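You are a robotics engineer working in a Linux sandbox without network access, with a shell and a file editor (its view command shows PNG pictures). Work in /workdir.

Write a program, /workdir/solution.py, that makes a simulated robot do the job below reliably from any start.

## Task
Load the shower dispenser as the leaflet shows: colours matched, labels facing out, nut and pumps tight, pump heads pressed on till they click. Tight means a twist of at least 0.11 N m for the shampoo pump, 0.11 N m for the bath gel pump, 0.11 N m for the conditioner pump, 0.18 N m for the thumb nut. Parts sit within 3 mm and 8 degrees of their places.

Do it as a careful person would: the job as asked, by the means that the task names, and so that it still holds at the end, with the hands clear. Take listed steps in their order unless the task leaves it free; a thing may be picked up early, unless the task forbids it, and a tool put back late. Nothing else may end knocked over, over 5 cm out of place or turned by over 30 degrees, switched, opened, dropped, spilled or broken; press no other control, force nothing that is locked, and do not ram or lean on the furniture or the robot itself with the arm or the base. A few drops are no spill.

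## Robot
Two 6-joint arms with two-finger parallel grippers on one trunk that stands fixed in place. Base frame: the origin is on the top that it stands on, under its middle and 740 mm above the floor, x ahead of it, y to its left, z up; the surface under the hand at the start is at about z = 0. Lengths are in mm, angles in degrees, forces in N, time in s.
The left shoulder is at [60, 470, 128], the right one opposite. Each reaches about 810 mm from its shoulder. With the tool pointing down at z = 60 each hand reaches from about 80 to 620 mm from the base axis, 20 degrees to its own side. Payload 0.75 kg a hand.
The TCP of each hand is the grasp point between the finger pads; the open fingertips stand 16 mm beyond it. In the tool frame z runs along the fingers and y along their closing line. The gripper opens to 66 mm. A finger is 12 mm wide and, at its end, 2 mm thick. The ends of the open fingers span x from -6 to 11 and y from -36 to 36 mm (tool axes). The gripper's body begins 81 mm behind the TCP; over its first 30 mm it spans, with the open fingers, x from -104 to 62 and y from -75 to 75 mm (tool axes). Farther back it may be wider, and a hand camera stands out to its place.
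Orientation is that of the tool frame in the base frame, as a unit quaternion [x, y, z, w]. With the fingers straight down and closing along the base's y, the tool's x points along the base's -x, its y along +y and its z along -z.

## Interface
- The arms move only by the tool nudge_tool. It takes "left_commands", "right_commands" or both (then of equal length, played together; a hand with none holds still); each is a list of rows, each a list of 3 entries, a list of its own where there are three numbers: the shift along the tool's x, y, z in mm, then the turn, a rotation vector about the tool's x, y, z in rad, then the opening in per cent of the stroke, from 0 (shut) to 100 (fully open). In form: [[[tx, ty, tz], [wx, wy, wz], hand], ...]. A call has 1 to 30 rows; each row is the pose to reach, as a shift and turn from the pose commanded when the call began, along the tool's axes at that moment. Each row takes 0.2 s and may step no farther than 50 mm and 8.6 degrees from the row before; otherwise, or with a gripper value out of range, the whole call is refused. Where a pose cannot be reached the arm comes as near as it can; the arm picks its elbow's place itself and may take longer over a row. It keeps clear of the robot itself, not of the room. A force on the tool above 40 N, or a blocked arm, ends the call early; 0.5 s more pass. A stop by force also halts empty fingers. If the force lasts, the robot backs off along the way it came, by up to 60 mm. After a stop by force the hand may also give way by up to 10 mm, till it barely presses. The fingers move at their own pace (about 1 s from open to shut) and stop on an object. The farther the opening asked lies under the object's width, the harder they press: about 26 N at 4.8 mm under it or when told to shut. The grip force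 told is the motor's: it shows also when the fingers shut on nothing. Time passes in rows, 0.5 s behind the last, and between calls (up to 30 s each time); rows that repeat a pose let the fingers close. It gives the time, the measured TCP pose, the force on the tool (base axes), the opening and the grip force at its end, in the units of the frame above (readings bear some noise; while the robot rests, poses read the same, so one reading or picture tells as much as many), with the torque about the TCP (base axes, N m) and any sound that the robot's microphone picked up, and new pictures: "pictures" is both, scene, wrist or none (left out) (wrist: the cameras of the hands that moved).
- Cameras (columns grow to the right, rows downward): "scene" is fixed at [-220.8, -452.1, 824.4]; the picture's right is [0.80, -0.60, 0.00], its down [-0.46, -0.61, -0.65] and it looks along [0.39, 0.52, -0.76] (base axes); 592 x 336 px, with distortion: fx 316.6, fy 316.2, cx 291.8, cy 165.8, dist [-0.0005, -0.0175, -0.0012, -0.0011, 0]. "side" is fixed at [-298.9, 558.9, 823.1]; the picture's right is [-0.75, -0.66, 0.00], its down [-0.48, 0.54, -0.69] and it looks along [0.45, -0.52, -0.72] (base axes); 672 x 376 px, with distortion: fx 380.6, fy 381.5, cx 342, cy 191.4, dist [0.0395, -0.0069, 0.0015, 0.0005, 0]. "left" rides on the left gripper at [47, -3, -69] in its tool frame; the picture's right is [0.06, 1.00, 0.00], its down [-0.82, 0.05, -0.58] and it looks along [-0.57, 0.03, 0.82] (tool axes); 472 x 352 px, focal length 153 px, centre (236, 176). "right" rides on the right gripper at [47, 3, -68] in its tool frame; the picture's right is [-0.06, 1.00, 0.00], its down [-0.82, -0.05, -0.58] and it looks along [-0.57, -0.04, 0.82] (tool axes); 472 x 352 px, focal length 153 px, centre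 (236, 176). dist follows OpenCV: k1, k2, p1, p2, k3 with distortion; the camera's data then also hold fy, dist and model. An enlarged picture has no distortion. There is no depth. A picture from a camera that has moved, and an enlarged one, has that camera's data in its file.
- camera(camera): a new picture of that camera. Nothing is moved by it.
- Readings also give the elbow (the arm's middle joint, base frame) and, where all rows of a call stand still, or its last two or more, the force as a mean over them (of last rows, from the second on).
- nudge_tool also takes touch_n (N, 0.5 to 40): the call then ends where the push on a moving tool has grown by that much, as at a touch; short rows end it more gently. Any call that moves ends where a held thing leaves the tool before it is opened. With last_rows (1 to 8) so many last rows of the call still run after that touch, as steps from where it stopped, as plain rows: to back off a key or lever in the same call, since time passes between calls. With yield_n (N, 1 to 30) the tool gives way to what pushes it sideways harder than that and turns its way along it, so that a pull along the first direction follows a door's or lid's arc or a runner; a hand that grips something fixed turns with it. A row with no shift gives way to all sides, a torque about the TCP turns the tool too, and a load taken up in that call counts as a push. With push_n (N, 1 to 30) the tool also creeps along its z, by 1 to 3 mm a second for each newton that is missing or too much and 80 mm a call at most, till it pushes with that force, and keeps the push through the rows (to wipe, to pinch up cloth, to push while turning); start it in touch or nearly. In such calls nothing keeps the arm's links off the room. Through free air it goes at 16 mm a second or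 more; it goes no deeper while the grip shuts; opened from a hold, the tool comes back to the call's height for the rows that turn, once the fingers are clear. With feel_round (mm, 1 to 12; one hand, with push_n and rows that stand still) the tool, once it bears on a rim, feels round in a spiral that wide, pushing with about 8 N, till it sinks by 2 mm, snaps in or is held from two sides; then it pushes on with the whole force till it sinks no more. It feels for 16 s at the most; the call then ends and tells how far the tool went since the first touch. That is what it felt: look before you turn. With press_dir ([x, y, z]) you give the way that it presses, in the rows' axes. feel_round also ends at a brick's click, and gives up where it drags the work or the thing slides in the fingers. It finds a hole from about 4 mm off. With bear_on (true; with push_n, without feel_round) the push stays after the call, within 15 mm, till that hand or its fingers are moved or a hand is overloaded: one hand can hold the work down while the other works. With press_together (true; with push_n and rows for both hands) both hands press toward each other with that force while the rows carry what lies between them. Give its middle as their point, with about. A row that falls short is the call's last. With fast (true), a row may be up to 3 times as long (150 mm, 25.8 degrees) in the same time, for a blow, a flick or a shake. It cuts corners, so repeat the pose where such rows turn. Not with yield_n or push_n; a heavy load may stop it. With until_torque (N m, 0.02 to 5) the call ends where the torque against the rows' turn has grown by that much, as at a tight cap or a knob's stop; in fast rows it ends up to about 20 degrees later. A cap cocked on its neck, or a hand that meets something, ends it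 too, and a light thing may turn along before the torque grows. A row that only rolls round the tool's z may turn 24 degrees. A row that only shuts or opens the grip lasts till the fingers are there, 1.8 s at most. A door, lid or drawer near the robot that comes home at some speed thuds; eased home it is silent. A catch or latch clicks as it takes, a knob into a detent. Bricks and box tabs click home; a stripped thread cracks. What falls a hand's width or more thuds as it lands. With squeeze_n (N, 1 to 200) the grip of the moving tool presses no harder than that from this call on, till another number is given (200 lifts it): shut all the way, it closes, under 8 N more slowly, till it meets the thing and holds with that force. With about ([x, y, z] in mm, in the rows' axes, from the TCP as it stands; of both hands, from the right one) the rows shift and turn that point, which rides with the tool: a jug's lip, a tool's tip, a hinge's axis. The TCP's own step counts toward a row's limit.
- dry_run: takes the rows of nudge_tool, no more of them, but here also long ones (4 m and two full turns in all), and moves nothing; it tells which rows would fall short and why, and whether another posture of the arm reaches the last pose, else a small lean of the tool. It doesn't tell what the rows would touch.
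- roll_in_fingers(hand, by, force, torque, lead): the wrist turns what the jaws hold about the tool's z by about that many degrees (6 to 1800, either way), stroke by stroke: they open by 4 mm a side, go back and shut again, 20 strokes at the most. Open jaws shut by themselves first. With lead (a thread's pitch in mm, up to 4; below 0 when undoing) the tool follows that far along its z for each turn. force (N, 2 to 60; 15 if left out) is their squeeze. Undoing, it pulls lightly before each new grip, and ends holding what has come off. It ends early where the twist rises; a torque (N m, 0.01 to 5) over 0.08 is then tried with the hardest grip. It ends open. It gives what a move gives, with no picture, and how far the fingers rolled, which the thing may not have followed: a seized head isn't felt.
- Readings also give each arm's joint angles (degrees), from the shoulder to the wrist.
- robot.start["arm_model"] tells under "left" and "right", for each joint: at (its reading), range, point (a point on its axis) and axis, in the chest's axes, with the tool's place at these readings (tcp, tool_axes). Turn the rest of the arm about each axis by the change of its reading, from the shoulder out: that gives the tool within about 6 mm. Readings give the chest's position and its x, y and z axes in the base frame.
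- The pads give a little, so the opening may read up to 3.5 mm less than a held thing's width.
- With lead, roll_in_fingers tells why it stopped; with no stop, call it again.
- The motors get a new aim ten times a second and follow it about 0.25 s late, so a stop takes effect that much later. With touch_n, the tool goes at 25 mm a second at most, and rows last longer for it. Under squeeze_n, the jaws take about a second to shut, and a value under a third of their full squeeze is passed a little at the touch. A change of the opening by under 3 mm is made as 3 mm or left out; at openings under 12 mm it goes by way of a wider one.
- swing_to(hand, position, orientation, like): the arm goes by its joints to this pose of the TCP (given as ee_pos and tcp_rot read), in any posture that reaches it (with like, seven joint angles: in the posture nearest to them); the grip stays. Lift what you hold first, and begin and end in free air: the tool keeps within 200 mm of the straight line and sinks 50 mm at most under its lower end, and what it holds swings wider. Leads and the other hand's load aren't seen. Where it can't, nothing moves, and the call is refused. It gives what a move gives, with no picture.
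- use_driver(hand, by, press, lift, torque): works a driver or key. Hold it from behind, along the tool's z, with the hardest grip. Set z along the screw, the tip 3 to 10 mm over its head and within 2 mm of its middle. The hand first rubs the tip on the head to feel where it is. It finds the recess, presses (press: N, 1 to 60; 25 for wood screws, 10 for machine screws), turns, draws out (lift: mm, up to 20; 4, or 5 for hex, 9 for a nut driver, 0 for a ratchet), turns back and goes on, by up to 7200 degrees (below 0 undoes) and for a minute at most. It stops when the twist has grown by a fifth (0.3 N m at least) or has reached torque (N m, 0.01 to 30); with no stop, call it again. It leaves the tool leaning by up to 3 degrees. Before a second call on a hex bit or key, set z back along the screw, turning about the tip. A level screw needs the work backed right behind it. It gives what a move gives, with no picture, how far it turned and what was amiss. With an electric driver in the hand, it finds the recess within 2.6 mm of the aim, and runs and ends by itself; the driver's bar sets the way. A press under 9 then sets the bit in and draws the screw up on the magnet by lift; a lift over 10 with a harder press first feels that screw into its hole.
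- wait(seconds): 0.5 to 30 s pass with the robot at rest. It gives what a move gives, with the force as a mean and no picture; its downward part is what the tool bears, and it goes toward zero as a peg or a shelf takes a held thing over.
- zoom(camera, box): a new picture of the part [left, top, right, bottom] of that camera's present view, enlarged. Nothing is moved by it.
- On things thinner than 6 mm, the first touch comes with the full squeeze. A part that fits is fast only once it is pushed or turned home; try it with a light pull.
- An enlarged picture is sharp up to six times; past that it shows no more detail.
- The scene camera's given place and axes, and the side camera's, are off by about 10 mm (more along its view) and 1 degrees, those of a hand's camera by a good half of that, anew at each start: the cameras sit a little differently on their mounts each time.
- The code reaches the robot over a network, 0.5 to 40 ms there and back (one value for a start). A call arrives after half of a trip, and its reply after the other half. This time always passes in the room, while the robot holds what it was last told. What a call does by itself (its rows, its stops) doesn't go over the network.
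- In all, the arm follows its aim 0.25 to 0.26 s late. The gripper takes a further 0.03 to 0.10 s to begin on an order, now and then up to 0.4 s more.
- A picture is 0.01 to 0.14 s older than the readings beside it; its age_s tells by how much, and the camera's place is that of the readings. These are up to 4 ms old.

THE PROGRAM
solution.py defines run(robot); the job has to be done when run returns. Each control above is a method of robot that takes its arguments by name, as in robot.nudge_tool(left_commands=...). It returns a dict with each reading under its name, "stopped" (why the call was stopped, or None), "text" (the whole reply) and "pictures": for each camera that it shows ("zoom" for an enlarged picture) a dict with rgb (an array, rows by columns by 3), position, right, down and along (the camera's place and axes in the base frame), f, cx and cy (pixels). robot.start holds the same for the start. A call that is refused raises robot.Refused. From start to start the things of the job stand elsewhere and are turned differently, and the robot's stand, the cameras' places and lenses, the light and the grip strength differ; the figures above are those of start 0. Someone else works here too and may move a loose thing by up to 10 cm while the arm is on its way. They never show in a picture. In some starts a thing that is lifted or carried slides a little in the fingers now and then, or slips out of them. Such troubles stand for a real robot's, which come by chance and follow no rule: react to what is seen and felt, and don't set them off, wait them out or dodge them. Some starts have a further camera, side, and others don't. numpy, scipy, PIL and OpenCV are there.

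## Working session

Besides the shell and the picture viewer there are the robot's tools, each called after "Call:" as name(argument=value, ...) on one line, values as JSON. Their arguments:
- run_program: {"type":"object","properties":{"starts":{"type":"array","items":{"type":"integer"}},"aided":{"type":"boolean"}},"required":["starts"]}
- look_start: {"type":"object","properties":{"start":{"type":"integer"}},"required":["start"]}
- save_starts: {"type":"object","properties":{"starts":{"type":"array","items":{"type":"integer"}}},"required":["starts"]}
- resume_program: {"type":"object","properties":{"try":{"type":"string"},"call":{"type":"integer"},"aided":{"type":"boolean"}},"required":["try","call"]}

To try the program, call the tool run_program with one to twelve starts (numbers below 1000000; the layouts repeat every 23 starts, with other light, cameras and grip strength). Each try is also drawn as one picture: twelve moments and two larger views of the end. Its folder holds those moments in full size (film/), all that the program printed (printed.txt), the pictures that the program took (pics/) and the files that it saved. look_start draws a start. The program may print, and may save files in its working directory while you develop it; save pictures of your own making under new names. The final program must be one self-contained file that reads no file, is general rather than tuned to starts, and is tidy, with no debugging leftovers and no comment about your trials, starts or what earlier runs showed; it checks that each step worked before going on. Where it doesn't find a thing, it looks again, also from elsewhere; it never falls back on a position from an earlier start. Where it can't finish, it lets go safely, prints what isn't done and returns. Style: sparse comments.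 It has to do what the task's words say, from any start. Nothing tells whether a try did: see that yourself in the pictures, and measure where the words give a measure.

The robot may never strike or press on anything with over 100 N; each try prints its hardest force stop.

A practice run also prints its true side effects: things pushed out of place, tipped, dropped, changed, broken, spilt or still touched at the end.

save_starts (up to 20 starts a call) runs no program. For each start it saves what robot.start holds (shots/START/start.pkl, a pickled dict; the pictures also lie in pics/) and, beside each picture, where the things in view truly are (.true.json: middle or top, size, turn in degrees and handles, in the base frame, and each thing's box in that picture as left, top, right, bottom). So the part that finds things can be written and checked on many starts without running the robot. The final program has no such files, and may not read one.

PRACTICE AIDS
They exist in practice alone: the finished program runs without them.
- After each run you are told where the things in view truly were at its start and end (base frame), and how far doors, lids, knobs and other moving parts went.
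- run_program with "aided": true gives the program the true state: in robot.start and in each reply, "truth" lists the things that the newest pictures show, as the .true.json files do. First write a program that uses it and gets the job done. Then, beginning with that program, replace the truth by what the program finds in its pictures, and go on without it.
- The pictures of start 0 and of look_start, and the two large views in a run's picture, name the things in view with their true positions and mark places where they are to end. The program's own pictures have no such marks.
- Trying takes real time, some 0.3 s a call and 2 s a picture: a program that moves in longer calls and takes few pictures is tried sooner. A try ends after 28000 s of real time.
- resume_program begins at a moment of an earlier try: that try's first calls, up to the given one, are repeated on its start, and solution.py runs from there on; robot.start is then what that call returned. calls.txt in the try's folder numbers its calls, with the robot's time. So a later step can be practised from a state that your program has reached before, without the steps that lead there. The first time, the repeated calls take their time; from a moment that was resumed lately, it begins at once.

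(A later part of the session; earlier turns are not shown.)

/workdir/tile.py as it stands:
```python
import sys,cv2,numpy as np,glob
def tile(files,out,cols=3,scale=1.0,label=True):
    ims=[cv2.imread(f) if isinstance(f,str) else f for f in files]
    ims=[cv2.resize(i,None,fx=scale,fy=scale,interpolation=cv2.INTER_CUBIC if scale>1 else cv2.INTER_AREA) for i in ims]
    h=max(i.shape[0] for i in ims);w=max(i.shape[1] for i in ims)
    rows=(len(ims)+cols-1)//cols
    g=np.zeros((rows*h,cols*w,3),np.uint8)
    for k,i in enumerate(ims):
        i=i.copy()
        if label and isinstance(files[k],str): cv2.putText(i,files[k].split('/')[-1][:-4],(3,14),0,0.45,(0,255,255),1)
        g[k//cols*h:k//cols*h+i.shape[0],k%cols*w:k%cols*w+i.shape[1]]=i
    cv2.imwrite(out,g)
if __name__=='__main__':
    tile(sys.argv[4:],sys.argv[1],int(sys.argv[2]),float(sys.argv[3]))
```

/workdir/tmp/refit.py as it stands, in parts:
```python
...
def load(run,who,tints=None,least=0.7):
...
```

```bash
cd /workdir && cat src/calib.py src/find.py src/cell.py
```

```text
from arm import *


# ---------------------------------------------------------------- calibration

class Calibration:
    """Joint offsets and camera mounts of both arms, and the base's place, from views of base and fingers."""

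    def __init__(self, arms):
        self.arms, self.views, self.x = arms, [], np.zeros(27)
        self.prior = np.diag(np.square(np.r_[np.tile(np.r_[rad([2.0] * 6), 4, 4, 6, rad([0.7] * 3)], 2), 500, 500, 3]))
        self.cov = self.prior

    @property
    def base(self):
        return pose([*self.x[24:26], 0], rz(self.x[26]))

    def rates(self, pic, pivot, joints=True, base=False):
        """How a point that is fixed in the picture moves with each unknown."""
        H, k = np.zeros((6, 27)), 12 * self.arms.index(pic.arm)
        if joints:
            H[:, k:k + 6] = pic.arm.jacobian(pic.motors + pic.arm.offset, apply(inv(pic.tool), pivot))
        H[:, k + 6:k + 12] = lever(pivot - pic.eye) @ np.kron(np.eye(2), pic.T[:3, :3])
        if base:
            H[:, 24:] = -lever(pivot - self.base[:3, 3])[:, [0, 1, 5]]
        return H

    def play(self, H):
        return H[:, np.r_[0:6, 12:18]] @ H[:, np.r_[0:6, 12:18]].T * rad(0.1) ** 2 + spread(0.25, 0.25, 0.08, 0.08)

    def doubt(self, pic, pivot, **options):
        """Covariance of where a known thing appears to be in this picture."""
        H = self.rates(pic, pivot, **options)
        return H @ self.cov @ H.T + self.play(H)

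    def add(self, pic, T, found, fingers=False):
        T = found.move @ T
        self.views.append((pic, inv(pic.T) @ T, apply(inv(T), found.pivot + found.x[:3]), found.info, fingers))
        for _ in range(3):
            A = np.linalg.inv(self.prior)
            b = -A @ np.r_[self.x[:24], 0, 0, 0]
            for pic, seen, point, info, fingers in self.views:
                pic.arm.place_picture(pic)
                seen, known = pic.T @ seen @ pose(point), (pic.tool if fingers else self.base) @ pose(point)
                H, miss = self.rates(pic, seen[:3, 3], not fingers, not fingers), gap(seen, known)
                W = np.linalg.solve(np.eye(6) + info @ self.play(H), info)
                W = W / (1 + miss @ W @ miss / 30) if _ else W
                A, b = A + H.T @ W @ H, b - H.T @ W @ miss
            self.cov = np.linalg.inv(A)
            self.x += self.cov @ b
            for arm, x in zip(self.arms, self.x[:24].reshape(2, 12)):
                arm.offset, arm.mount = x[:6].copy(), arm.given_mount @ pose(x[6:9], rot(x[9:]))
        for view in self.views:
            view[0].arm.place_picture(view[0])

    def see_fingers(self, pic):
        pivot = apply(pic.tool, [0, 0, 12])
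        found = fit([pic.fingers], [pic], self.doubt(pic, pivot, joints=False), pivot, rough=True)
        if found.share > 0.6:
            self.add(pic, pic.tool, found, True)
        return found.share > 0.6

    def see_base(self, pic, others=(), least=0.6):
        pivot = apply(self.base, [15, 0, 25])
        cov = 2 * self.doubt(pic, pivot, base=True)
        found = fit([Thing(BASE, self.base)], [pic], cov, pivot, [pic.fingers, *others], rough=np.trace(cov[:3, :3]) > 25)
        good = found.share > least and found.count > 150
        if good:
            self.add(pic, self.base, found)
        return good

    def find_base(self, pic):
        found, T = search_base(pic)
        good = found.share > 0.82 and found.count > 150
        if good:
            if not any(not view[4] for view in self.views):
                self.x[24:] = *(found.move @ T)[:2, 3], heading(found.move @ T)
            self.add(pic, T, found)
        return good


def search_base(pic):
    """Match the pockets' rims over the whole picture; gives the best fit and the pose that it started from."""
    grid = np.stack(np.meshgrid(np.arange(-120, 440, 2.0), np.arange(-360, 360, 2.0), RIM), -1)[:, :, 0]
    uv = pic.project(grid)
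    field = edge_field(pic.sample(pic.rgb, uv), 1.2) * np.float32(pic.inside(uv))[..., None]
    rims = np.array([e[:6] for e in BASE.edges if abs(e[2] - RIM) < 1]).reshape(-1, 2, 3)[..., :2]
    scores = []
    for yaw in rad(np.arange(0, 180, 4)):
        for scale in 0.46, 0.5, 0.54:
            template = np.zeros((111, 111, 2), np.float32)
            for a, b in rims @ rz(yaw)[:2, :2].T * scale + 55:
                turn = 2 * np.arctan2(*(b - a)[::-1])
                cv2.line(template, a.round().astype(int), b.round().astype(int), (-np.cos(turn), -np.sin(turn)))
            _, score, _, (u, v) = cv2.minMaxLoc(cv2.matchTemplate(field, template, cv2.TM_CCORR))
            scores.append((score / norm(template, axis=2).sum(), yaw, scale, grid[v + 55, u + 55]))
    _, yaw, scale, p = max(scores, key=lambda s: s[0])
    p, fits = pic.eye + (p - pic.eye) * 0.5 / scale, []
    for flip in 0, np.pi:
        T, A = pose(p - [0, 0, RIM], rz(yaw + flip)), lever(p - pic.eye)
        cov = spread(2, 2, 3, 2) + np.pad(np.outer(p - pic.eye, p - pic.eye) * 0.03 ** 2, (0, 3))
        fits.append((fit([Thing(BASE, T)], [pic], cov, p, [pic.fingers], rough=True), T))
    return max(fits, key=lambda f: f[0].share)
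from calib import *


# ---------------------------------------------------------------- finding things

def contrast(thing, pic, others=()):
    """How well the thing's colour fills its outline and ends there."""
    P, normal, outer = outline(thing, pic, [pic.fingers, *others], 1.5)
    if outer.sum() < 8:
        return None
    uv, normal, m = pic.project(P[outer])[None], normal[outer], pic.mask(thing.tint)
    reach = max(1.5, 0.14 * norm(uv[0].std(0)))
    return float((pic.sample(m, uv - reach * normal) - pic.sample(m, uv + reach * normal)).mean())


def in_view(pic, P, others=()):
    ok = pic.inside(pic.project(P), 5)
    for other in [pic.fingers, *others]:
        if ok.any():
            ok[ok] = ~other.hides(pic.eye, P[ok], 2)
    return ok


def candidates(thing, rest, pics, others):
    """Poses, resting so, that put the thing on a patch of its colour in most pictures."""
    P = apply(rest, thing.shape.cloud(70))
    core, size = P.mean(0), np.sqrt(2 * P.var(0).sum())
    spots = []
    for pic in pics:
        _, _, stats, middles = cv2.connectedComponentsWithStats(np.uint8(pic.mask(thing.tint) > 0.42))
        p = pic.on_level(middles[1:], core[2])
        area = stats[1:, 4] / (pic.f * size / np.maximum((p - pic.eye) @ pic.T[:3, 2], 1)) ** 2
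        p = p[(area > 0.2) & (area < 6) & (norm(p - pic.eye, axis=1) < 650) & (stats[1:, 4] > 5)]
        spots += list(p[in_view(pic, p, others)])
    if not spots:
        return
    spots, count = np.array(spots), len(P)
    P = np.vstack([P, apply(rest, thing.shape.cloud(50, 12, 24))])
    turns = np.array([rz(a) for a in rad(np.arange(0, 360, 15))])
    Q = spots[:, None, None] + ((P - core) @ turns.transpose(0, 2, 1))[None]
    cover, seen = np.zeros(Q.shape[:2]), np.full(len(spots), 0.7)
    for pic in pics:
        weight = in_view(pic, spots, others) * (350 / np.maximum(norm(spots - pic.eye, axis=1), 350)) ** 3
        m = pic.sample(pic.mask(thing.tint), pic.project(Q).reshape(len(spots), -1, 2)).reshape(Q.shape[:3])
        cover, seen = cover + weight[:, None] * (m[..., :count].mean(2) - 0.8 * m[..., count:].mean(2)), seen + weight
    cover /= seen[:, None]
    for _ in range(4):
        i, k = np.unravel_index(cover.argmax(), cover.shape)
        if cover[i, k] > 0.08:
            yield pose(spots[i] - turns[k] @ core, turns[k]) @ rest, spots[i], size
        cover[norm(spots - spots[i], axis=1) < size] = 0


def detect(thing, rests, pics, others=(), allowed=lambda T: True):
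    """The likeliest pose of a thing among its ways of resting, and a score for it (0 to 1)."""
    best = None, 0.0
    for T, spot, size in (c for rest in rests for c in candidates(thing, rest, pics, others)):
        near = sorted((p for p in pics if in_view(p, spot[None], others)[0]), key=lambda p: norm(p.eye - spot))[:4]
        x, _ = rough_fit([thing.at(T)], near, spread(3 + size / 6, 2, 0.3, 14), spot, others, 200)
        T = motion(x, spot) @ T
        scores = [c for c in (contrast(thing.at(T), p, others) for p in near) if c is not None]
        score = sum(scores) / (len(scores) + 0.5)
        if score > best[1] and allowed(T):
            best = T, score
    return best
from find import *


# ---------------------------------------------------------------- the work place

COLOURS = {'green': 'shampoo', 'orange': 'bath gel', 'pink': 'conditioner'}
UP, ROUND = np.array([0, 0, 1.0]), list(range(0, 360, 15))
TILTS = (0, -10, 10, -20, 20, -27, 27, -33, 33)
LOOKOUTS = (150, 70, 0), (60, 180, 70), (80, 300, 0), (280, 330, 0), (250, 160, -70)


def kind(shape, width, grips, yaws, pad, level=0.0, white=None, tilts=TILTS, turns=(0,), beside=2.4):
    """grips: points that the pads take, pad mm beyond the TCP; turns: the turns that make no difference."""
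    solids = shape.solids + (white.solids if white else [])
    return SimpleNamespace(shape=shape, white=white, whole=Shape(solids, holes=shape.holes), skin=skin(solids, 10), width=width, level=level, turns=turns, grasps=[
        pose(p, down(rad(yaw), (0, rad(tilt)))) @ pose([-beside, 0, -pad]) for p in grips for yaw in yaws for tilt in tilts], pad=pad)


KINDS = {
    'bottle': kind(BOTTLE, 42, [(0, 0, 88)], (90, 270), 8),
    'yoke': kind(YOKE, 40, [(0, y, 2) for y in (-31, 31)], (90, 270), 14, 8, tilts=TILTS[:5]),
    'nut': kind(NUT, 26.4, [(0, 0, 10)], ROUND, 8, tilts=(0,), turns=ROUND, beside=0),
    'pump': kind(COLLAR, 30.4, [(0, 0, 10.5)], ROUND, 9, RACK_TOP, STEM, turns=ROUND),
    'head': kind(HEAD, 25.2, [(0, 0, 17)], [a for a in ROUND if abs((a + 90) % 180 - 90) <= 45], 7),
}


class Part(Thing):
    def __init__(self, sort, tint):
        self.sort, self.kind, self.fitted = sort, KINDS[sort], None
        super().__init__(self.kind.whole, None, tint)
        self.name = f"{COLOURS.get(tint, '')} {sort}".strip()

    def pieces(self, T=None):
        T = self.T if T is None else T
        return [Thing(self.kind.shape, T, self.tint)] + ([Thing(self.kind.white, T)] if self.kind.white else [])


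class Patch:
    """A low obstacle, known by the spots of the table that it covers."""

    def __init__(self, spots, height):
        self.spots, self.height = np.vstack([spots, [1e4, 1e4]]), height

    def distance(self, P):
        return np.maximum(cKDTree(self.spots).query(P[:, :2])[0] - 1, P[:, 2] - self.height).min()


class Lost(Trouble):
    """A part is not where it was thought to be."""


class Cell:
    """What stands where, and moving and looking among it."""

    def __init__(self, robot):
        self.robot, self.arms = robot, [Arm(robot, 'left'), Arm(robot, 'right')]
        self.calib = Calibration(self.arms)
        self.parts = {(sort, tint): Part(sort, tint) for sort, tints in (
            ('bottle', COLOURS), ('pump', COLOURS), ('yoke', ['black']), ('head', COLOURS), ('nut', ['brass'])) for tint in tints}
        self.fixed, self.rest, self.active, self.shots = [Thing(STAND, pose())], [], None, []

    @property
    def base(self):
        return Thing(BASE, self.calib.base)

    def things(self, *but):
        """All that is known to stand about, except for the given parts."""
        for p in self.parts.values():
            if p.fitted is not None:
                p.T = self.calib.base @ p.fitted
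        held = [a.held for a in self.arms]
        return self.fixed + [self.base] + [p for p in self.parts.values() if p.T is not None and p not in but and p not in held]

    def nearest(self, p):
        return min(self.arms, key=lambda arm: norm(arm.shoulder - p))

    def gaps(self, P, *but):
        """Distance of the points from each obstacle; the last is the space behind the base, where the leaflet stands."""
        return np.array([t.distance(P) for t in self.things(*but) + self.rest + [Thing(BEHIND, self.calib.base)]])

    def go(self, arm, goal, opening=None):
        """Move over everything that is in the way."""
        if self.active not in (None, arm):
            self.park(self.active)
        self.active = arm
        arm.reset_aim()
        P = hand_points(round(max(arm.opening, opening or 0)))
        if arm.held:
            P = np.vstack([P, apply(arm.hold, arm.held.kind.skin)])
        need = np.minimum(np.minimum(self.gaps(apply(arm.T, P)), self.gaps(apply(goal, P))) - 3, 14)
        far = norm((goal - arm.T)[:2, 3]) > 50
        lowest = NECK + 12 - min(apply(T, P)[:, 2].min() - T[2, 3] for T in (arm.T, goal)) if far else 0
        for z in [lowest] + [z for z in range(90, 361, 30) if z > lowest]:
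            stops = [arm.T, arm.raised(arm.T, z), arm.raised(goal, z), goal]
            path = [q for A, B in zip(stops, stops[1:]) if norm(A - B) > 1e-6 for q in arm.arc(B, A)]
            fine = [a + (b - a) * u for a, b in zip([arm.q] + path, path) for u in (0.5, 1)]
            if all(arm.slack(arm.fk(q)) > -3 and (self.gaps(apply(arm.fk(q), P)) > need).all() for q in fine):
                break
        else:
            raise Trouble('there is no free way')
        if path:
            arm.must(arm.follow(path, grip=opening and 100 * opening / STROKE))

    def park(self, arm):
        self.active = None
        self.go(arm, pose([290, 450 * arm.side, 320], down(0)))
        self.active = None

    def visit(self, arm, target, offset):
        """Bring the hand's camera near target + offset, with the target in its free view."""
        options = []
        for pull, yaw, tilt in itertools.product(range(0, 300, 25), rad(np.arange(-150, 151, 30)), rad([-30, -15, 0, 15])):
            eye = target + offset + rz(arm.bearing(target)) @ [-pull, 0, 0]
            R = down(arm.bearing(eye) + yaw, (0, tilt))
            x, y, z = R.T @ (target - eye)
            cost = (np.arctan2(-x, z) - 0.12) ** 2 / 0.03 + np.arctan2(y, z) ** 2 / 0.2 + (yaw / 2) ** 2 + (tilt / 0.5) ** 2 + pull / 25
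            options.append((cost, pose(eye - R @ arm.mount[:3, 3], R)))
        for _, T in sorted(options, key=lambda o: o[0]):
            if arm.slack(T) > 2 and self.gaps(apply(T, hand_points(STROKE)))[:-1].min() > 15:
                return self.go(arm, T, STROKE)
        raise Trouble('there is no place to look from')

    def tour(self, arm):
        """Go round the lookouts and give a picture from each."""
        for x, y, yaw in LOOKOUTS:
            p = np.array([x, y * arm.side, 320])
            self.go(arm, pose(p, down(arm.bearing(p) + rad(yaw) * arm.side)), STROKE)
            yield arm.snap()

    def calibrate(self, arm):
        shots, close, seen = [], [], False
        for pic in self.tour(arm):
            shots.append(pic)
            arm.table = table_colour([p.rgb for p in shots])
            if len(shots) in (1, 4):
                self.calib.see_fingers(arm.snap(np.array([apply(arm.T, [2, y, 8]) for y in (-42, 42)]), 14))
            seen = self.see_base(arm, close) or seen if seen else self.calib.find_base(arm.place_picture(pic))
        if not seen:
            raise Trouble('the base is not to be seen')
        for offset in (-110, 0, 265), (0, 0, 275), (70, 0, 275):
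            self.visit(arm, apply(self.calib.base, [15, 0, 25]), self.calib.base[:3, :3] @ offset)
            shots.append(arm.snap())
            self.see_base(arm, close)
        for pic in shots + close:
            pic.table, pic.masks = arm.table, {}
        self.shots += shots
        return close

    def see_base(self, arm, kept=None):
        pic = arm.snap(self.base.corners(), 8)
        good = self.calib.see_base(pic, [t for t in self.things() if t.shape is not BASE])
        if good and kept is not None:
            kept.append(pic)
        return good

    def survey(self):
        for arm in self.arms:
            arm.reset_aim()
            arm.must(arm.follow(arm.arc(arm.raised(arm.T, 300))))
            arm.must(arm.follow(arm.arc(pose([290, 450 * arm.side, 320], down(0)))))
        self.read_tags([pic for arm in self.arms for pic in self.calibrate(arm)])
        for pic in self.shots:
            pic.arm.place_picture(pic)
        for part in self.parts.values():
            self.spot(part, self.shots)
        pumps = np.array([p.T[:3, 3] for p in self.parts.values() if p.sort == 'pump' and p.T is not None])
        if len(pumps) > 1:
            along = np.linalg.svd(pumps - pumps.mean(0))[2][0]
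            self.fixed.append(Thing(RACK, pose([*pumps.mean(0)[:2], 0], rz(np.arctan2(along[0], -along[1]))), 'wood'))

    def read_tags(self, pics):
        """Which pocket has which colour on its tag."""
        spots = np.array([[(-28, y + dy, z) for dy in (-15, -8, 0, 8, 15) for z in (17, 28)] for y in (PITCH, 0, -PITCH)])
        hues = np.zeros((3, 2))
        for pic in pics:
            pic.arm.place_picture(pic)
            P, eye = apply(self.calib.base, spots), apply(inv(self.calib.base), pic.eye)
            if in_view(pic, P.reshape(-1, 3)).all():
                hue = np.median(pic.sample(np.dstack(pic.chroma()[:2]), pic.project(P)), 1)
                hues += (hue - hue.mean(0)) * max(0, (-28 - eye[0]) / norm(eye)) ** 2
        usual = {'green': (-0.27, 0.15), 'orange': (0.42, 0.15), 'pink': (0.49, -0.05)}
        order = max(itertools.permutations(COLOURS), key=lambda tints: (hues * [usual[t] for t in tints]).sum())
        if not hues.any():
            raise Trouble('the colour tags are not to be seen')
        self.pocket = dict(zip(order, (PITCH, 0, -PITCH)))

    def spot(self, part, pics):
        T, score = detect(part.pieces()[0], [pose([0, 0, part.kind.level])], pics, self.things(part))
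        part.T = T if score > 0.18 else None
        return part.T is not None

    def look(self, arm, part, cov, rough=False):
        """Measure a part afresh, given how far off it may be."""
        pivot = apply(part.T, part.kind.shape.points.mean(0))
        pic = arm.snap(part.pieces()[0].corners(), 10 if rough else 5)
        others = [pic.fingers] + [t for t in self.things(part) if norm(t.T[:2, 3] - pivot[:2]) < 220]
        cov = cov + self.calib.doubt(pic, pivot)
        found = fit(part.pieces(), [pic], cov, pivot, others, rough)
        T = found.move @ part.T
        if found.share < 0.5 or (contrast(part.pieces(T)[0], pic, others[1:]) or 0) < 0.15:
            raise Lost(f'the {part.name} is not where it was')
        part.T = T
        return pic
```

```bash
cd /workdir && cat src/dev.py tmp/lg.sh tmp/fits.py tmp/sub.py tmp/pump2.py tmp/refit.py; cat tmp/joint.py; ls tmp runs | head -150
```

```text
import sys,os,time,pickle,json,traceback
import job,cell,find,calib,vis
from job import *
from devvis import draw
np.set_printoptions(suppress=True,linewidth=220,precision=2)
class Proxy:
    def __init__(s,robot,n=0): s._r=robot; s.start=robot.start; s.Refused=robot.Refused; s.n=n; s.t=0; s.truth={}; s.spent=0; s.calls=[]
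    def __getattr__(s,n):
        f=getattr(s._r,n)
        def g(**k):
            s.n+=1; t0=time.time(); r=f(**k); s.spent+=time.time()-t0; s.t=r.get('time_s',s.t)
            for t in r.get('truth') or []: s.truth[t['name']]=t
            txt=r.get('text',''); s.calls.append((s.n,n,k,{a:b for a,b in r.items() if a not in('pictures','truth')}))
            extra=[l for l in txt.split('\n') if l and not l.startswith(('left','right','time','chest','picture','Picture'))]
            if n not in('zoom','camera') and (r.get('stopped') or n in('roll_in_fingers','dry_run') or 'out of reach' in txt or 'sound' in txt or 'heard' in txt): log('  !',n,r.get('stopped'),extra)
            return r
        return g
LOG=None; ROBOT=None; DEPTH=[0]; NP=[0]; SAVE=True
def log(*a):
    global LOG
    if LOG is None: LOG=open('log.txt','w')
    print('%4d %5.1f'%(ROBOT.n,ROBOT.t)+'  '*DEPTH[0],*a,file=LOG,flush=True)
def G(g): return '[%s | %s]'%(' '.join('%.1f'%v for v in g[:3]),' '.join('%.1f'%v for v in deg(g[3:])))
_fit=vis.fit
def tfit(things,pics,cov,pivot=None,others=(),rough=False,width=None):
    f=_fit(things,pics,cov,pivot,others,rough,width); NP[0]+=1; who=sys._getframe(1).f_code.co_name
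    log('fit#%d'%NP[0],who,things[0].tint,'R' if rough else '','%.2f n%d'%(f.share,f.count),G(f.x),'sd',G(np.sqrt(np.diag(f.cov))))
    if SAVE:
        os.makedirs('fits',exist_ok=True)
        cv2.imwrite('fits/%03d.jpg'%NP[0],np.hstack([draw(p,[t.at(f.move@t.T) for t in things],others,1) for p in pics]),[1,88])
        if SAVE>1: pickle.dump(([(t.T,t.tint,t.shape) for t in things],[(np.uint8(p.rgb),p.T,p.f,p.centre,p.table) for p in pics],cov,pivot,[(o.T,o.tint,o.shape) for o in others],rough,f.x),open('fits/%03d.pkl'%NP[0],'wb'))
    return f
for m in(job,cell,find,calib): m.fit=tfit
def show(x):
    if isinstance(x,(Part,Arm)): return x.name
    if isinstance(x,np.ndarray): return 'T(%s y%.0f l%.0f)'%(x[:3,3].round(1),deg(heading(x)),lean(x)) if x.shape==(4,4) else G(x) if x.shape==(6,) else str(x) if x.size<8 else '..'
    if isinstance(x,(tuple,list)): return '('+', '.join(show(v) for v in x[:4])+')'
    return '%.1f'%x if isinstance(x,float) else str(x)[:40] if isinstance(x,(str,int,bool,np.bool_,type(None))) else '..'
def trace(cls,name,after=None,head=True):
    f=getattr(cls,name)
    def g(self,*a,**k):
        if head: log('>',name,*map(show,a))
        DEPTH[0]+=head
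        try: r=f(self,*a,**k)
        finally: DEPTH[0]-=head
        if after: log('<',name,after(self,r,*a,**k))
        return r
    setattr(cls,name,g)
SKIP='things nearest gaps stance seat tour base go look visit spot see_base park steps do note'.split()
for c in(Cell,Job):
    for n in list(vars(c)):
        if callable(vars(c)[n]) and not n.startswith('_') and n not in SKIP: trace(c,n,(lambda s,r,*a,**k:show(r)) if n in('plan','check','slide_in') else None,n not in('home','look_in_hand'))
trace(Job,'home',lambda s,r,arm,*a,**k:'miss '+G(arm.miss(r,arm.hold[:3,3]))+' hold '+show(arm.hold)+' op %.1f'%arm.opening,False)
trace(Cell,'spot',lambda s,r,p,*a,**k:p.name+' '+show(p.T),False)
trace(Cell,'go',lambda s,r,arm,goal,*a,**k:arm.name+' '+show(goal)+' q%s'%deg(arm.q).round(),False)
trace(Arm,'settle',lambda s,r,goal,point=(0,0,0),*a,**k:str(r)+' '+G(s.miss(goal,point)),False)
trace(Arm,'set_opening',lambda s,r,o:'%.1f -> %.1f %.0fN'%(o,s.opening,s.squeeze),False)
_correct=Arm.correct
def correct(s,goal,point=(0,0,0),*a,**k):
    e,q0,s0,a0=s.miss(goal,point),s.motors.copy(),s.strain(),s.aim.copy(); r=_correct(s,goal,point,*a,**k)
    if FINELOG: log('   fine',G(e),'want',deg(s.want),'got',deg(s.motors-q0),'s0',deg(s0),'s1',deg(s.strain()))
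    return r
Arm.correct=correct; FINELOG=True
def truth(j,*names):
    j.robot.camera(camera='scene')
    for n,t in j.robot.truth.items():
        if any(k in n for k in names): log('TRUTH',n,t['centre'],'yaw',t['yaw']+90,'tilt',t['tilt'],t['foot_top_z'],{k:v for k,v in t.items() if k not in('name','centre','yaw','tilt','foot_top_z','box','size')})
def note(j,part,*a):
    arm=j.active; t=[t for t in arm.reply.get('truth') or [] if t['name'].endswith(part.name)]
    log('note',*[np.round(x,2) for x in a],'tq',arm.twist,'s',deg(arm.strain()),'at',arm.T[:3,3].round(1),t and (t[0]['centre'],t[0]['foot_top_z'],t[0]['yaw']+90,t[0]['tilt']))
Job.note=note
def attach(j,robot):
    j.robot=robot
    for a in j.arms: a.robot=robot
def checkpoint(j,name):
    r=j.robot; attach(j,None)
    for p in j.shots: p.masks={}
    for v in j.calib.views: v[0].masks={}
    try: pickle.dump((j,r.n),open(f'ck_{name}.pkl','wb'))
    finally: attach(j,r)
    log('== checkpoint',name,'call',r.n)
def begin(robot,resume=None,at=None):
    global ROBOT
    if resume:
        j,n=pickle.load(open(resume,'rb')); ROBOT=Proxy(robot,n); attach(j,ROBOT)
        for p in j.parts.values(): p.kind=KINDS[p.sort]; p.shape=p.kind.whole
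        if at: ROBOT.n=at
        for a in j.arms: a.read(robot.start)
        return j
    ROBOT=Proxy(robot); return Job(ROBOT)
#!/bin/bash
# usage: lg.sh RUN [from-pattern]
f=$(ls -d /workdir/runs/$1* | tail -1)/log.txt
if [ -n "$2" ]; then sed -n "/$2/,\$p" $f; else cat $f; fi | grep -v 'look_in_hand.* R ' | grep -v '  fine ' | sed 's/ sd \[.*//; s/   */ /g' | cut -c1-${W:-220}
import sys,cv2,numpy as np; sys.path[:0]=['.']
run=sys.argv[1]; ims=[]
for n in sys.argv[2:]:
    im=cv2.imread(f'runs/{run}/fits/{int(n):03d}.jpg')
    for k in range(0,im.shape[1],472):
        x=im[:,k:k+472].copy(); cv2.putText(x,n,(3,14),0,.5,(0,255,255),1); ims.append(x)
from tile import tile
tile(ims,'tmp/a.png',3)
def sub(f,a,b,n=1):
    f='/workdir/src/'+f if '/' not in f else f
    s=open(f).read(); assert s.count(a)==n,(f,a[:70],s.count(a)); open(f,'w').write(s.replace(a,b))
def cut(f,a,b,new):
    """replace from the start of a up to (not including) b"""
    f='/workdir/src/'+f if '/' not in f else f
    s=open(f).read(); assert s.count(a)==1,(f,a[:70],s.count(a)); i=s.index(a); k=s.index(b,i+1) if b else len(s); open(f,'w').write(s[:i]+new+s[k:])
import sys; sys.path[:0]=['src','.','tmp']
from joint import *
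def collar(d):
    return Shape([turned([(d['r0'],0),(d['r'],d['z0']),(d['r'],d['z1']),(d['r1'],d['z']-d['c']),(d['rt'],d['z'])])],border(ring(d['rt'],d['z']),(0,1),(.7,.7)))
def stem(d):
    return Shape([turned([(d['s'],d['z']),(d['s'],d['top']-.8),(d['s']-.8,d['top'])]),turned([(d['t'],-d['L']),(d['t'],0)])],border(ring(d['s'],d['z'],n=16),(0,1),(0,1)))
def nut(d):
    return Shape([turned([(d['r']-.4,d['z']),(d['r'],d['z']+.5),(d['r'],14.5),(d['rt'],15)]),turned([(d['hub'],0),(d['hub'],d['z'])])],hole(d['i'],15))
if __name__=='__main__':
    V=[]
    if sys.argv[1]=='pump':
        d=dict(r0=14.8,r=15.2,z0=2,z1=14,r1=14.8,c=1,rt=13.9,z=17.35,s=3.9,top=34,t=2.8,L=104)
        mc,ms=cached(collar,list(d)),cached(stem,list(d)); mk=lambda d:[Thing(mc(d),pose(),'pink'),Thing(ms(d),pose())]
        for n,r,pics,th,oth in load('015_start4',('look','look_in_hand'),('pink',),0.3):
            if (not r or n<15) and n<26: V.append([pics,mk,th[0].T,spread(2,2,1,.1),oth])
        free=[k for k in d if k not in('top','z0','z1')]
    else:
        d=dict(r=13.2,z=5,rt=12.8,hub=7,i=3.35); m=cached(nut,list(d)); mk=lambda d:[Thing(m(d),pose(),'brass')]
        for n,r,pics,th,oth in load('014_start4',('look','look_in_hand'),('brass',),0.3):
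            if not r or n<15: V.append([pics,mk,th[0].T,spread(2,2,1,.1),oth])
        free=['z','rt','i','r']
    print(len(V)); d=multi_fit(d,V,free,5)
    tile([draw(p,[t.at(v[2]@t.T) for t in v[1](d)],v[4],1) for v in V for p in v[0]][:12],'tmp/a.png',4)
import sys,pickle,re; sys.path[:0]=['src','.','tmp']
from shapes import *
from devvis import *
from tile import tile
np.set_printoptions(suppress=True,linewidth=200,precision=2)
def load(run,who,tints=None,least=0.7):
    for l in open(f'runs/{run}/log.txt'):
        m=re.search(r'fit#(\d+) (\w+) (\w+) (R?) +([\d.]+)',l)
        if m and m[2] in who and (tints is None or m[3] in tints) and float(m[5])>least:
            th,pp,cov,piv,oth,rough,x=pickle.load(open(f'runs/{run}/fits/{int(m[1]):03d}.pkl','rb')); pics=[]
            for rgb,T,f,c,tb in pp:
                p=Picture(dict(rgb=rgb,f=f,cx=c[0]+.5,cy=c[1]+.5,position=T[:3,3],right=T[:3,0],down=T[:3,1],along=T[:3,2]),tb); pics.append(p)
            D=motion(x,piv)
            yield int(m[1]),m[4],pics,[Thing(s,D@T,t) for T,t,s in th],[Thing(s,T,t) for T,t,s in oth]
def base(d):
    wide,long,top,rim,bore,low=[d[k] for k in 'wide long top rim bore low'.split()]; pt=d['pt']; X=d['px']
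    solids=[block(d['pf'],d['pb'],-d['pl'],d['pl'],d['p0'],pt,1),turned([(d['pr'],pt),(d['pr'],d['pz']-.4),(d['pr']-.4,d['pz'])],(X,0)),turned([(d['sr'],d['pz']),(d['sr'],d['sz']-.6),(d['sr']-.6,d['sz'])],(X,0))]
    solids+=[turned([(d['cr'],pt),(d['cr'],d['cz'])],(x,y)) for x in(d['c0'],d['c1']) for y in(-d['cy'],d['cy'])]
    walls=[(bore,wide,3-long,long-3),(3-wide,wide-3,PITCH+bore,long),(-wide,wide,bore,PITCH-bore)]
    for s in 1,-1:
        for box,bevel in zip(walls,(rim-bore)*np.array([[1,0,0,0],[0,0,1,0],[0,0,1,-1]])):
            solids.append(Solid(np.vstack([oblong(*box,pt),oblong(*box,low),oblong(*(box+bevel),top)])*[s,s,1],False))
    edges=border(ring(d['pr'],d['pz'],(X,0)))+border(oblong(-wide,wide,-long,long,top,5))
    for y in -PITCH,0,PITCH:
        edges+=border(oblong(-rim,rim,y-rim,y+rim,top,2),(0,1),(-.8,.6))+border(oblong(-bore,bore,y-bore,y+bore,low,1.5),(-.8,.6),(-1,0))
    return Shape(solids,edges)
if __name__=='__main__':
    d=dict(wide=28.4,long=88.3,top=31.8,rim=23.2,bore=21.8,low=29.3,pt=5.8,p0=0,px=52.2,pf=-33,pb=70,pl=109.5,pr=8.9,pz=110,sr=2.6,sz=126,cr=3.8,cz=8,c0=-23.6,c1=60.5,cy=100)
    V=[]
    for n,r,pics,th,oth in load('012_start4',('see_base','home','check'),('None',)):
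        if len(V)%1==0 and (n<23 or n in(32,38,41,42,53,59,62,63)): V.append([pics[-1:] if n<23 else pics,th[0].T,None,spread(3,3,1,1),oth+th[1:]])
    print(len(V)); d=shape_fit(base,d,V,[k for k in d if k!='top'],iters=5,others=lambda v:v[4],verbose=False); print({k:float(v) for k,v in d.items()})
    tile([draw(p,[Thing(base(d),v[1])],v[4],1) for v in V[4:7]+V[-6:-3] for p in v[0]],'tmp/a.png',3)
import sys; sys.path[:0]=['src','.','tmp']
from refit import *
import parts0
def multi_fit(params,views,free,iters=5,prior={}):
    """views: [pics, make(params)->things, D, cov, others]"""
    params=dict(params); n=len(free)
    for it in range(iters):
        H=np.eye(n)*0.3; g=np.zeros(n)
        for v in views:
            pics,make,D,cov,oth=v; base=make(params); th=[t.at(D@t.T) for t in base]
            piv=apply(th[0].T,[0,0,60]); f=fit(th,pics,cov,piv,oth,width=2.0); v[2]=D=f.move@D
            if f.share<0.4: continue
            th=[t.at(D@t.T) for t in base]; alt=[make({**params,k:params[k]+.2}) for k in free]; rows=[]
            for pic in pics:
                for i,t in enumerate(th):
                    P,nr,outer=outline(t,pic,[o for o in th if o is not t]+list(oth))
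                    if not len(P): continue
                    uv=pic.project(P); J=np.einsum('nk,nkj->nj',nr,pixel_rates(pic,P,piv)); off,w=edge_peaks(pic,uv,nr,outer,t.tint,6); cols=[]
                    for a in alt:
                        if a[i].shape is t.shape and np.allclose(a[i].T,base[i].T): cols.append(np.zeros(len(P))); continue
                        P2,n2,_=outline(a[i].at(D@a[i].T),pic,(),0.7); uv2=pic.project(P2)
                        d,k=cKDTree(np.c_[uv2,n2*6]).query(np.c_[uv,nr*6]); cols.append(np.where(d<3,((uv2[k]-uv)*n2[k]).sum(1),0)/.2)
                    rows.append((np.c_[np.array(cols).T,J],off,w))
            J,off,w=(np.concatenate(x) for x in zip(*rows))
            w=w*np.exp(-.5*(off/(2.0 if it<iters-2 else 1.2))**2); w=w/(w.sum(1,keepdims=True)+.08)
            A=(J.T*w.sum(1))@J; b=J.T@(w*off).sum(1); K=np.linalg.inv(A[n:,n:]+np.linalg.inv(cov))
            H+=A[:n,:n]-A[:n,n:]@K@A[n:,:n]; g+=b[:n]-A[:n,n:]@K@b[n:]
        d=np.linalg.solve(H,g)
        for k,x in zip(free,d): params[k]=round(params[k]+float(np.clip(x*1.3,-1,1)),2)
        print(it,{k:params[k] for k in free},flush=True)
    print('sd',dict(zip(free,np.sqrt(np.diag(np.linalg.inv(H))).round(2).tolist())))
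    return params
def cached(f,keys):
    c={}
    def g(d):
        k=tuple(d[x] for x in keys)
        if k not in c: c[k]=f(d)
        return c[k]
    return g
if __name__=='__main__':
    B=dict(wide=28.9,long=88.5,top=35,rim=23.8,bore=22,low=32.5,pt=9.5,p0=2,px=52.3,pf=-32.5,pb=69.8,pl=109.2,pr=8.9,pz=113,sr=2.8,sz=129,cr=4,cz=11.5,c0=-23.7,c1=60.7,cy=100)
    O=dict(h=21,r=4.1,e=5.3,s=105,n=11.7,i=8.9,lw=16.3,l0=38.7,l1=92.3)
    mb,mo=cached(base,B),cached(parts0.bottle,O); d={**B,**O}; V=[]
    for run in('013_start0','013_start4'):
        r=run[-1]
        for t in 'gop': d.update({f'{r}{t}x':0,f'{r}{t}y':0,f'{r}{t}a':0})
        Y=dict(green=60,orange=0,pink=-60)
        def maker(tints,r=r): return lambda d:[Thing(mb(d),pose())]+[Thing(mo(d),pose([d[f'{r}{t[0]}x'],Y[t]+d[f'{r}{t[0]}y'],8],rz(d[f'{r}{t[0]}a']/50)),t) for t in tints]
        order=['pink','orange','green']; k=0
        for n,_,pics,th,oth in load(run,('see_base','check'),('None',)):
            if len(oth)==2 and oth[1].tint in Y and len(pics)==2: k+=1; V.append([pics,maker(order[:k]),th[0].T,spread(3,3,1,1),oth[:1]])
            elif len(pics)==1 and n%2: V.append([pics,maker([]),th[0].T,spread(3,3,1,1),oth])
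    print(len(V)); d=multi_fit(d,V,[k for k in d if k not in('h','p0','bore','low','rim')],5)
    tile([draw(p,[t.at(v[2]@t.T) for t in v[1](d)],v[4],1) for v in V if len(v[0])==2 for p in v[0]][:9],'tmp/a.png',3)
runs:
003_start1
004_start1
005_start10
006_start0
007_start0
008_start0
008_start1
008_start9
009_start0
009_start22
009_start4
010_start0
011_start1
011_start10
011_start11
011_start18
011_start21
011_start22
011_start3
011_start5
012_start4
013_start0
013_start4
014_start4
015_start4
016_start4
017_start4
018_start4
019_start4
020_start4

tmp:
a.png
b.png
ba.py
base1.pkl
base1.py
base2.pkl
base2.py
cal1.py
col.py
fing1.py
fing2.py
fing3.py
fits.py
h.png
hand1.py
joint.py
lay.py
lg.sh
lk.py
n.png
p.png
parts0.py
pole.py
pump2.py
refit.py
resp.py
showlog.py
stiff.py
sub.py
t_base.py
t_cal.py
t_col.py
t_find.py
t_mask.py
t_rest.py
tri.py
var.py
y.png
zooms.py
```

```bash
cd /workdir && W=230 tmp/lg.sh 020_start4 'checkpoint pump_pink' | head -90; ls runs/020_start4 runs/020_start4/film; ls shots
```

```text
 512 452.6 == checkpoint pump_pink call 512
 512 452.6 > bring conditioner head
 512 452.6 > inspect conditioner head
 513 454.2 < go right T([ 146.1 -157. 144.6] y-105 l180) q[ 75. -4. 111. 0. 74. 0.]
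 514 454.2 fit#39 look pink R 0.87 n187 [-0.2 0.0 -2.5 | -0.2 0.1 0.2]
 515 454.2 fit#40 look pink 0.91 n185 [0.1 0.3 0.0 | -0.5 0.2 -0.1]
 515 454.2 > plan conditioner head T([ -0.5 -61.6 143.1] y0 l0)
 515 454.2 < plan (right, T([ 0.8 0.8 24.3] y-135 l170), T([ -0.5 -61.6 143.1] y0 l0))
 515 454.2 > take right conditioner head T([ 0.8 0.8 24.3] y-135 l170)
 516 457.0 < go right T([ 133.9 -199.3 63.2] y-163 l170) q[ 81. -7. 132. -11. 52. 70.]
 517 457.0 fit#41 look pink 0.85 n258 [1.3 -0.4 0.5 | 0.2 -0.1 -0.4]
 518 458.0 < settle True [-0.3 0.7 0.4 | 0.3 -0.1 0.0]
 519 458.0 fit#42 look pink 0.85 n269 [0.1 -0.2 0.5 | 0.2 -0.2 -0.2]
 520 459.0 < settle True [0.1 0.4 0.2 | 0.6 -0.1 0.1]
 521 459.0 fit#43 look pink 0.84 n288 [-0.1 0.2 -0.1 | 0.2 -0.2 -0.1]
 525 461.9 < settle True [0.4 0.0 0.4 | 0.4 0.1 0.2]
 526 463.1 < set_opening 0.0 -> 23.4 24N
 527 464.2 > line_up right T([ -0.5 -61.6 143.1] y0 l0)
 528 464.2 fit#44 look_in_hand pink 0.74 n204 [0.7 0.1 -0.0 | 0.2 -1.9 6.1]
 529 466.0 < go right T([ 157. -112.3 211.1] y-142 l172) q[78. -1. 95. -6. 80. 41.]
 532 466.0 fit#46 look_in_hand pink 0.61 n439 [0.0 0.1 0.2 | -0.2 1.4 1.1]
 532 466.0 fit#48 home None 0.82 n1561 [0.4 1.7 1.0 | -0.5 -0.3 -0.2]
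 532 466.0 < home miss [0.8 -1.1 -43.6 | -0.3 -1.7 -1.2] hold T([ 4. 0.2 23.5] y-142 l170) op 23.4
 534 468.1 < settle True [-0.2 0.0 0.3 | 0.2 -0.2 -0.0]
 537 468.1 fit#49 look_in_hand pink 0.57 n443 [-0.2 -0.2 0.5 | -0.4 1.0 0.7]
 537 468.1 fit#51 home None 0.82 n1307 [0.0 -0.8 -0.6 | -0.0 -0.1 -0.1]
 537 468.1 < home miss [0.3 -0.4 -24.9 | 0.6 -1.2 -0.8] hold T([ 4.5 0.2 22.9] y-143 l169) op 23.4
 539 469.9 < settle True [-0.0 0.1 0.9 | 0.2 -0.0 0.0]
 542 469.9 fit#52 look_in_hand pink 0.57 n452 [-0.0 0.0 -0.0 | 0.5 0.2 0.2]
 542 469.9 fit#54 home None 0.78 n1190 [-0.1 -0.1 0.0 | 0.1 -0.1 -0.1]
 542 469.9 < home miss [-0.1 -0.1 -16.0 | -0.3 -0.3 -0.2] hold T([ 4.4 0.4 22.9] y-143 l169) op 23.4
 543 469.9 TRUTH conditioner pump [160.0, -110.0, 85.0] yaw -42.0 tilt 0 [16.0, 154.0] {}
 543 469.9 TRUTH conditioner pump head [147.0, -111.0, 169.0] yaw -1.0 tilt 2 [158.0, 181.0] {}
 543 469.9 == checkpoint head_lined call 543
 544 471.3 13 [-0.2 0.9 -13.4 | -0.2 -0.1 -0.1] [-0.27 -0.09 -0.24 0.31 -0.02 -0.46] [1.6, 5.4, 3.2] []
 545 471.3 TRUTH conditioner pump head [147.0, -112.0, 167.0] yaw -1.0 tilt 2 [155.0, 178.0] {}
 546 472.3 11 [-0.7 -0.3 -10.3 | -0.2 -0.0 0.0] [-0.24 -0.72 -0.22 0.16 -0.18 -0.22] [0.5, 2.2, 4.9] []
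 547 472.3 TRUTH conditioner pump head [148.0, -111.0, 163.0] yaw -1.0 tilt 2 [152.0, 175.0] {}
 548 473.0 9 [-0.8 -0.4 -10.1 | -0.2 0.1 -0.0] [-0.21 -0.77 -0.6 0.08 -0.11 -0.27] [0.4, 3.8, 8.4] []
 549 473.0 TRUTH conditioner pump head [148.0, -111.0, 163.0] yaw -1.0 tilt 2 [152.0, 175.0] {}
 550 474.0 7 [-1.4 -1.0 -8.1 | -0.2 0.1 -0.1] [-0.27 -0.68 -0.71 0.02 0.05 -0.37] [0.4, 1.5, 8.1] []
 551 474.0 TRUTH conditioner pump head [149.0, -110.0, 161.0] yaw -1.0 tilt 6 [147.0, 174.0] {}
 552 474.9 5 [-1.2 -1.2 -5.5 | -0.2 0.1 0.1] [-0.22 -0.59 -0.7 -0.13 0.02 -0.14] [1.3, 1.4, 8.6] []
 553 474.9 TRUTH conditioner pump head [149.0, -110.0, 158.0] yaw -1.0 tilt 6 [145.0, 171.0] {}
 554 475.9 3 [-1.2 -1.2 -5.3 | -0.2 0.1 0.1] [-0.22 -0.46 -0.99 -0.2 0.38 -0.21] [1.7, 4.1, 6.9] []
 555 475.9 TRUTH conditioner pump head [149.0, -110.0, 158.0] yaw -1.0 tilt 6 [145.0, 171.0] {}
 556 477.0 1 [-1.2 -1.0 -4.7 | -0.2 0.1 0.2] [-0.21 -0.53 -1.16 -0.23 0.64 -0.09] [1.6, 2.4, 11.0] []
 557 477.0 TRUTH conditioner pump head [149.0, -110.0, 157.0] yaw -1.0 tilt 6 [144.0, 170.0] {}
 558 478.1 -1 [-1.6 -1.1 -3.7 | -0.3 0.2 0.2] [-0.23 -0.8 -1.26 -0.28 0.74 -0.04] [0.3, -0.3, 17.2] []
 559 478.1 TRUTH conditioner pump head [149.0, -110.0, 156.0] yaw -1.0 tilt 6 [143.0, 169.0] {}
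 560 479.5 -3 [-1.5 -1.0 -3.6 | -0.6 0.3 0.2] [-0.22 -1.1 -1.25 -0.27 0.68 -0.14] [-0.1, 1.4, 17.3] []
 561 479.5 TRUTH conditioner pump head [149.0, -110.0, 156.0] yaw -1.0 tilt 6 [143.0, 169.0] {}
 562 481.0 -5 [-1.6 -1.1 -2.9 | -1.0 0.5 0.1] [-0.14 -1.43 -1.05 -0.5 0.37 -0.09] [0.4, 0.0, 20.4] []
 563 481.0 TRUTH conditioner pump head [149.0, -110.0, 155.0] yaw -1.0 tilt 5 [143.0, 168.0] {}
runs/020_start4:
calls.pkl
calls.txt
ck_head_lined.pkl
ck_nut.pkl
ck_pump_pink.pkl
film
film.png
fits
log.txt
pics
printed.txt
solution.py

runs/020_start4/film:
00_224s.png
01_237s.png
02_279s.png
03_316s.png
04_366s.png
05_407s.png
06_453s.png
07_471s.png
08_474s.png
09_476s.png
10_480s.png
11_481s.png
0
1
10
11
12
13
14
15
16
17
18
19
2
20
21
22
23
24
25
3
4
5
6
7
8
9
```

View /workdir/start0/pics/000_scene.png

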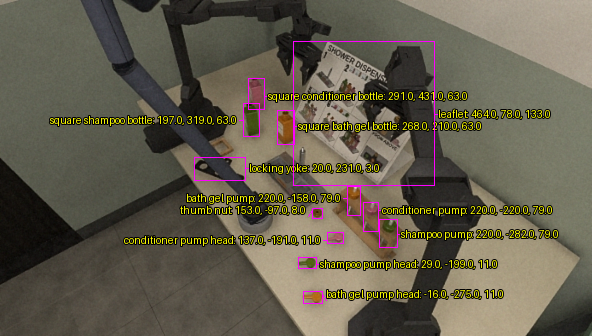

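```bash
cd /workdir && python tmp/fits.py 020_start4 40 41 43 44 52 && cat src/devvis.py | head -45; cat shots/4/pics/000_scene.true.json | python -c "
import json,sys
for t in json.load(sys.stdin)['things'] if False else []: print(t)
" 2>/dev/null; python - <<'E'
import json
d=json.load(open('/workdir/shots/4/pics/000_scene.true.json'))
for t in (d if isinstance(d,list) else d.get('things',d)): print(t)
E
```

```text
from vis import *
def draw(pic,things,others=(),scale=2,col=(0,0,255)):
    im=cv2.resize(np.clip(pic.rgb[...,::-1]*1.15,0,255).astype(np.uint8),None,fx=scale,fy=scale,interpolation=cv2.INTER_CUBIC)
    for t in things:
        P,n,outer=outline(t,pic,[o for o in things if o is not t]+list(others),3.0)
        for (u,v),o in zip(pic.project(P),outer):
            cv2.circle(im,(int(((u+.5)*scale-.5)*16),int(((v+.5)*scale-.5)*16)),10,(255,255,0) if o else col,-1,cv2.LINE_AA,4)
    return im
def shape_fit(make,params,views,free,iters=4,others=lambda v:(),verbose=True):
    """views: list of [pics, T, tint, cov]; adjusts params and each T."""
    params=dict(params)
    for it in range(iters):
        sh=make(params); H=np.eye(len(free))*0.05; g=np.zeros(len(free))
        alt=[make({**params,k:params[k]+0.2}) for k in free]
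        for v in views:
            pics,T,tint,cov=v[:4]; oth=others(v)
            f=fit([Thing(sh,T,tint)],pics,cov,others=oth,width=2.0); v[1]=T=f.move@T
            if f.share<0.4: continue
            rows=[]
            for pic in pics:
                P,n,outer=outline(Thing(sh,T,tint),pic,oth)
                if not len(P): continue
                uv=pic.project(P); J=np.einsum('nk,nkj->nj',n,pixel_rates(pic,P,T[:3,3]))
                off,w=edge_peaks(pic,uv,n,outer,tint,6)
                cols=[]
                from scipy.spatial import cKDTree
                for a in alt:
                    P2,n2,_=outline(Thing(a,T,tint),pic,(),0.7); uv2=pic.project(P2)
                    d,i=cKDTree(np.c_[uv2,n2*6]).query(np.c_[uv,n*6])
                    cols.append(np.where(d<3,((uv2[i]-uv)*n2[i]).sum(1),0)/0.2)
                rows.append((np.c_[np.array(cols).T,J],off,w))
            J,off,w=(np.concatenate(x) for x in zip(*rows))
            w=w*np.exp(-.5*(off/(2.0 if it<iters-2 else 1.2))**2); w=w/(w.sum(1,keepdims=True)+.08)
            A=(J.T*w.sum(1))@J; b=J.T@(w*off).sum(1); n=len(free)
            K=np.linalg.inv(A[n:,n:]+np.linalg.inv(cov)*1)
            H+=A[:n,:n]-A[:n,n:]@K@A[n:,:n]; g+=b[:n]-A[:n,n:]@K@b[n:]
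        d=np.linalg.solve(H,g)
        for k,x in zip(free,d): params[k]=round(params[k]+float(np.clip(x*1.2,-1,1)),2)
        if verbose: print(it,{k:params[k] for k in free},flush=True)
    if verbose: print('sd',dict(zip(free,np.sqrt(np.diag(np.linalg.inv(H))).round(2).tolist())))
    return params
{'name': 'square shampoo bottle', 'centre': [302.0, 197.0, 63.0], 'size': [42.0, 42.0, 126.0], 'yaw': -95.0, 'tilt': 0, 'foot_top_z': [0.0, 126.0], 'box': [165, 183, 194, 226]}
{'name': 'square bath gel bottle', 'centre': [179.0, 120.0, 63.0], 'size': [42.0, 42.0, 126.0], 'yaw': -82.0, 'tilt': 0, 'foot_top_z': [0.0, 126.0], 'box': [218, 187, 244, 231]}
{'name': 'square conditioner bottle', 'centre': [215.0, 323.0, 63.0], 'size': [42.0, 42.0, 126.0], 'yaw': -94.0, 'tilt': 0, 'foot_top_z': [0.0, 126.0], 'box': [138, 227, 173, 274]}
{'name': 'locking yoke', 'centre': [63.0, 221.0, 17.0], 'size': [176.0, 84.0, 5.0], 'yaw': -64.0, 'tilt': 0, 'foot_top_z': [14.0, 19.0], 'box': [216, 239, 262, 306]}
{'name': 'thumb nut', 'centre': [60.0, -104.0, 8.0], 'size': [27.0, 27.0, 15.0], 'yaw': -63.0, 'tilt': 0, 'foot_top_z': [0.0, 15.0]}
{'name': 'shampoo pump', 'centre': [220.0, -382.0, 79.0], 'size': [31.0, 31.0, 138.0], 'yaw': -90.0, 'tilt': 0, 'foot_top_z': [10.0, 148.0], 'box': [324, 103, 333, 138]}
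{'name': 'bath gel pump', 'centre': [220.0, -258.0, 79.0], 'size': [31.0, 31.0, 138.0], 'yaw': -90.0, 'tilt': 0, 'foot_top_z': [10.0, 148.0], 'box': [302, 118, 312, 144]}
{'name': 'conditioner pump', 'centre': [220.0, -320.0, 79.0], 'size': [31.0, 31.0, 138.0], 'yaw': -90.0, 'tilt': 0, 'foot_top_z': [10.0, 148.0], 'box': [314, 110, 323, 145]}
{'name': 'shampoo pump head', 'centre': [91.0, -293.0, 11.0], 'size': [25.0, 46.0, 21.0], 'yaw': -69.0, 'tilt': 0, 'foot_top_z': [0.0, 21.0]}
{'name': 'bath gel pump head', 'centre': [5.0, -343.0, 11.0], 'size': [25.0, 46.0, 21.0], 'yaw': -61.0, 'tilt': 0, 'foot_top_z': [0.0, 21.0], 'box': [367, 160, 381, 168]}
{'name': 'conditioner pump head', 'centre': [125.0, -193.0, 11.0], 'size': [25.0, 46.0, 21.0], 'yaw': -118.0, 'tilt': 0, 'foot_top_z': [0.0, 21.0], 'box': [312, 166, 321, 176]}
{'name': 'leaflet', 'centre': [457.0, -84.0, 133.0], 'size': [420.0, 193.0, 265.0], 'yaw': -75.0, 'tilt': 0, 'foot_top_z': [0.0, 265.0], 'box': [161, 57, 275, 197]}
```

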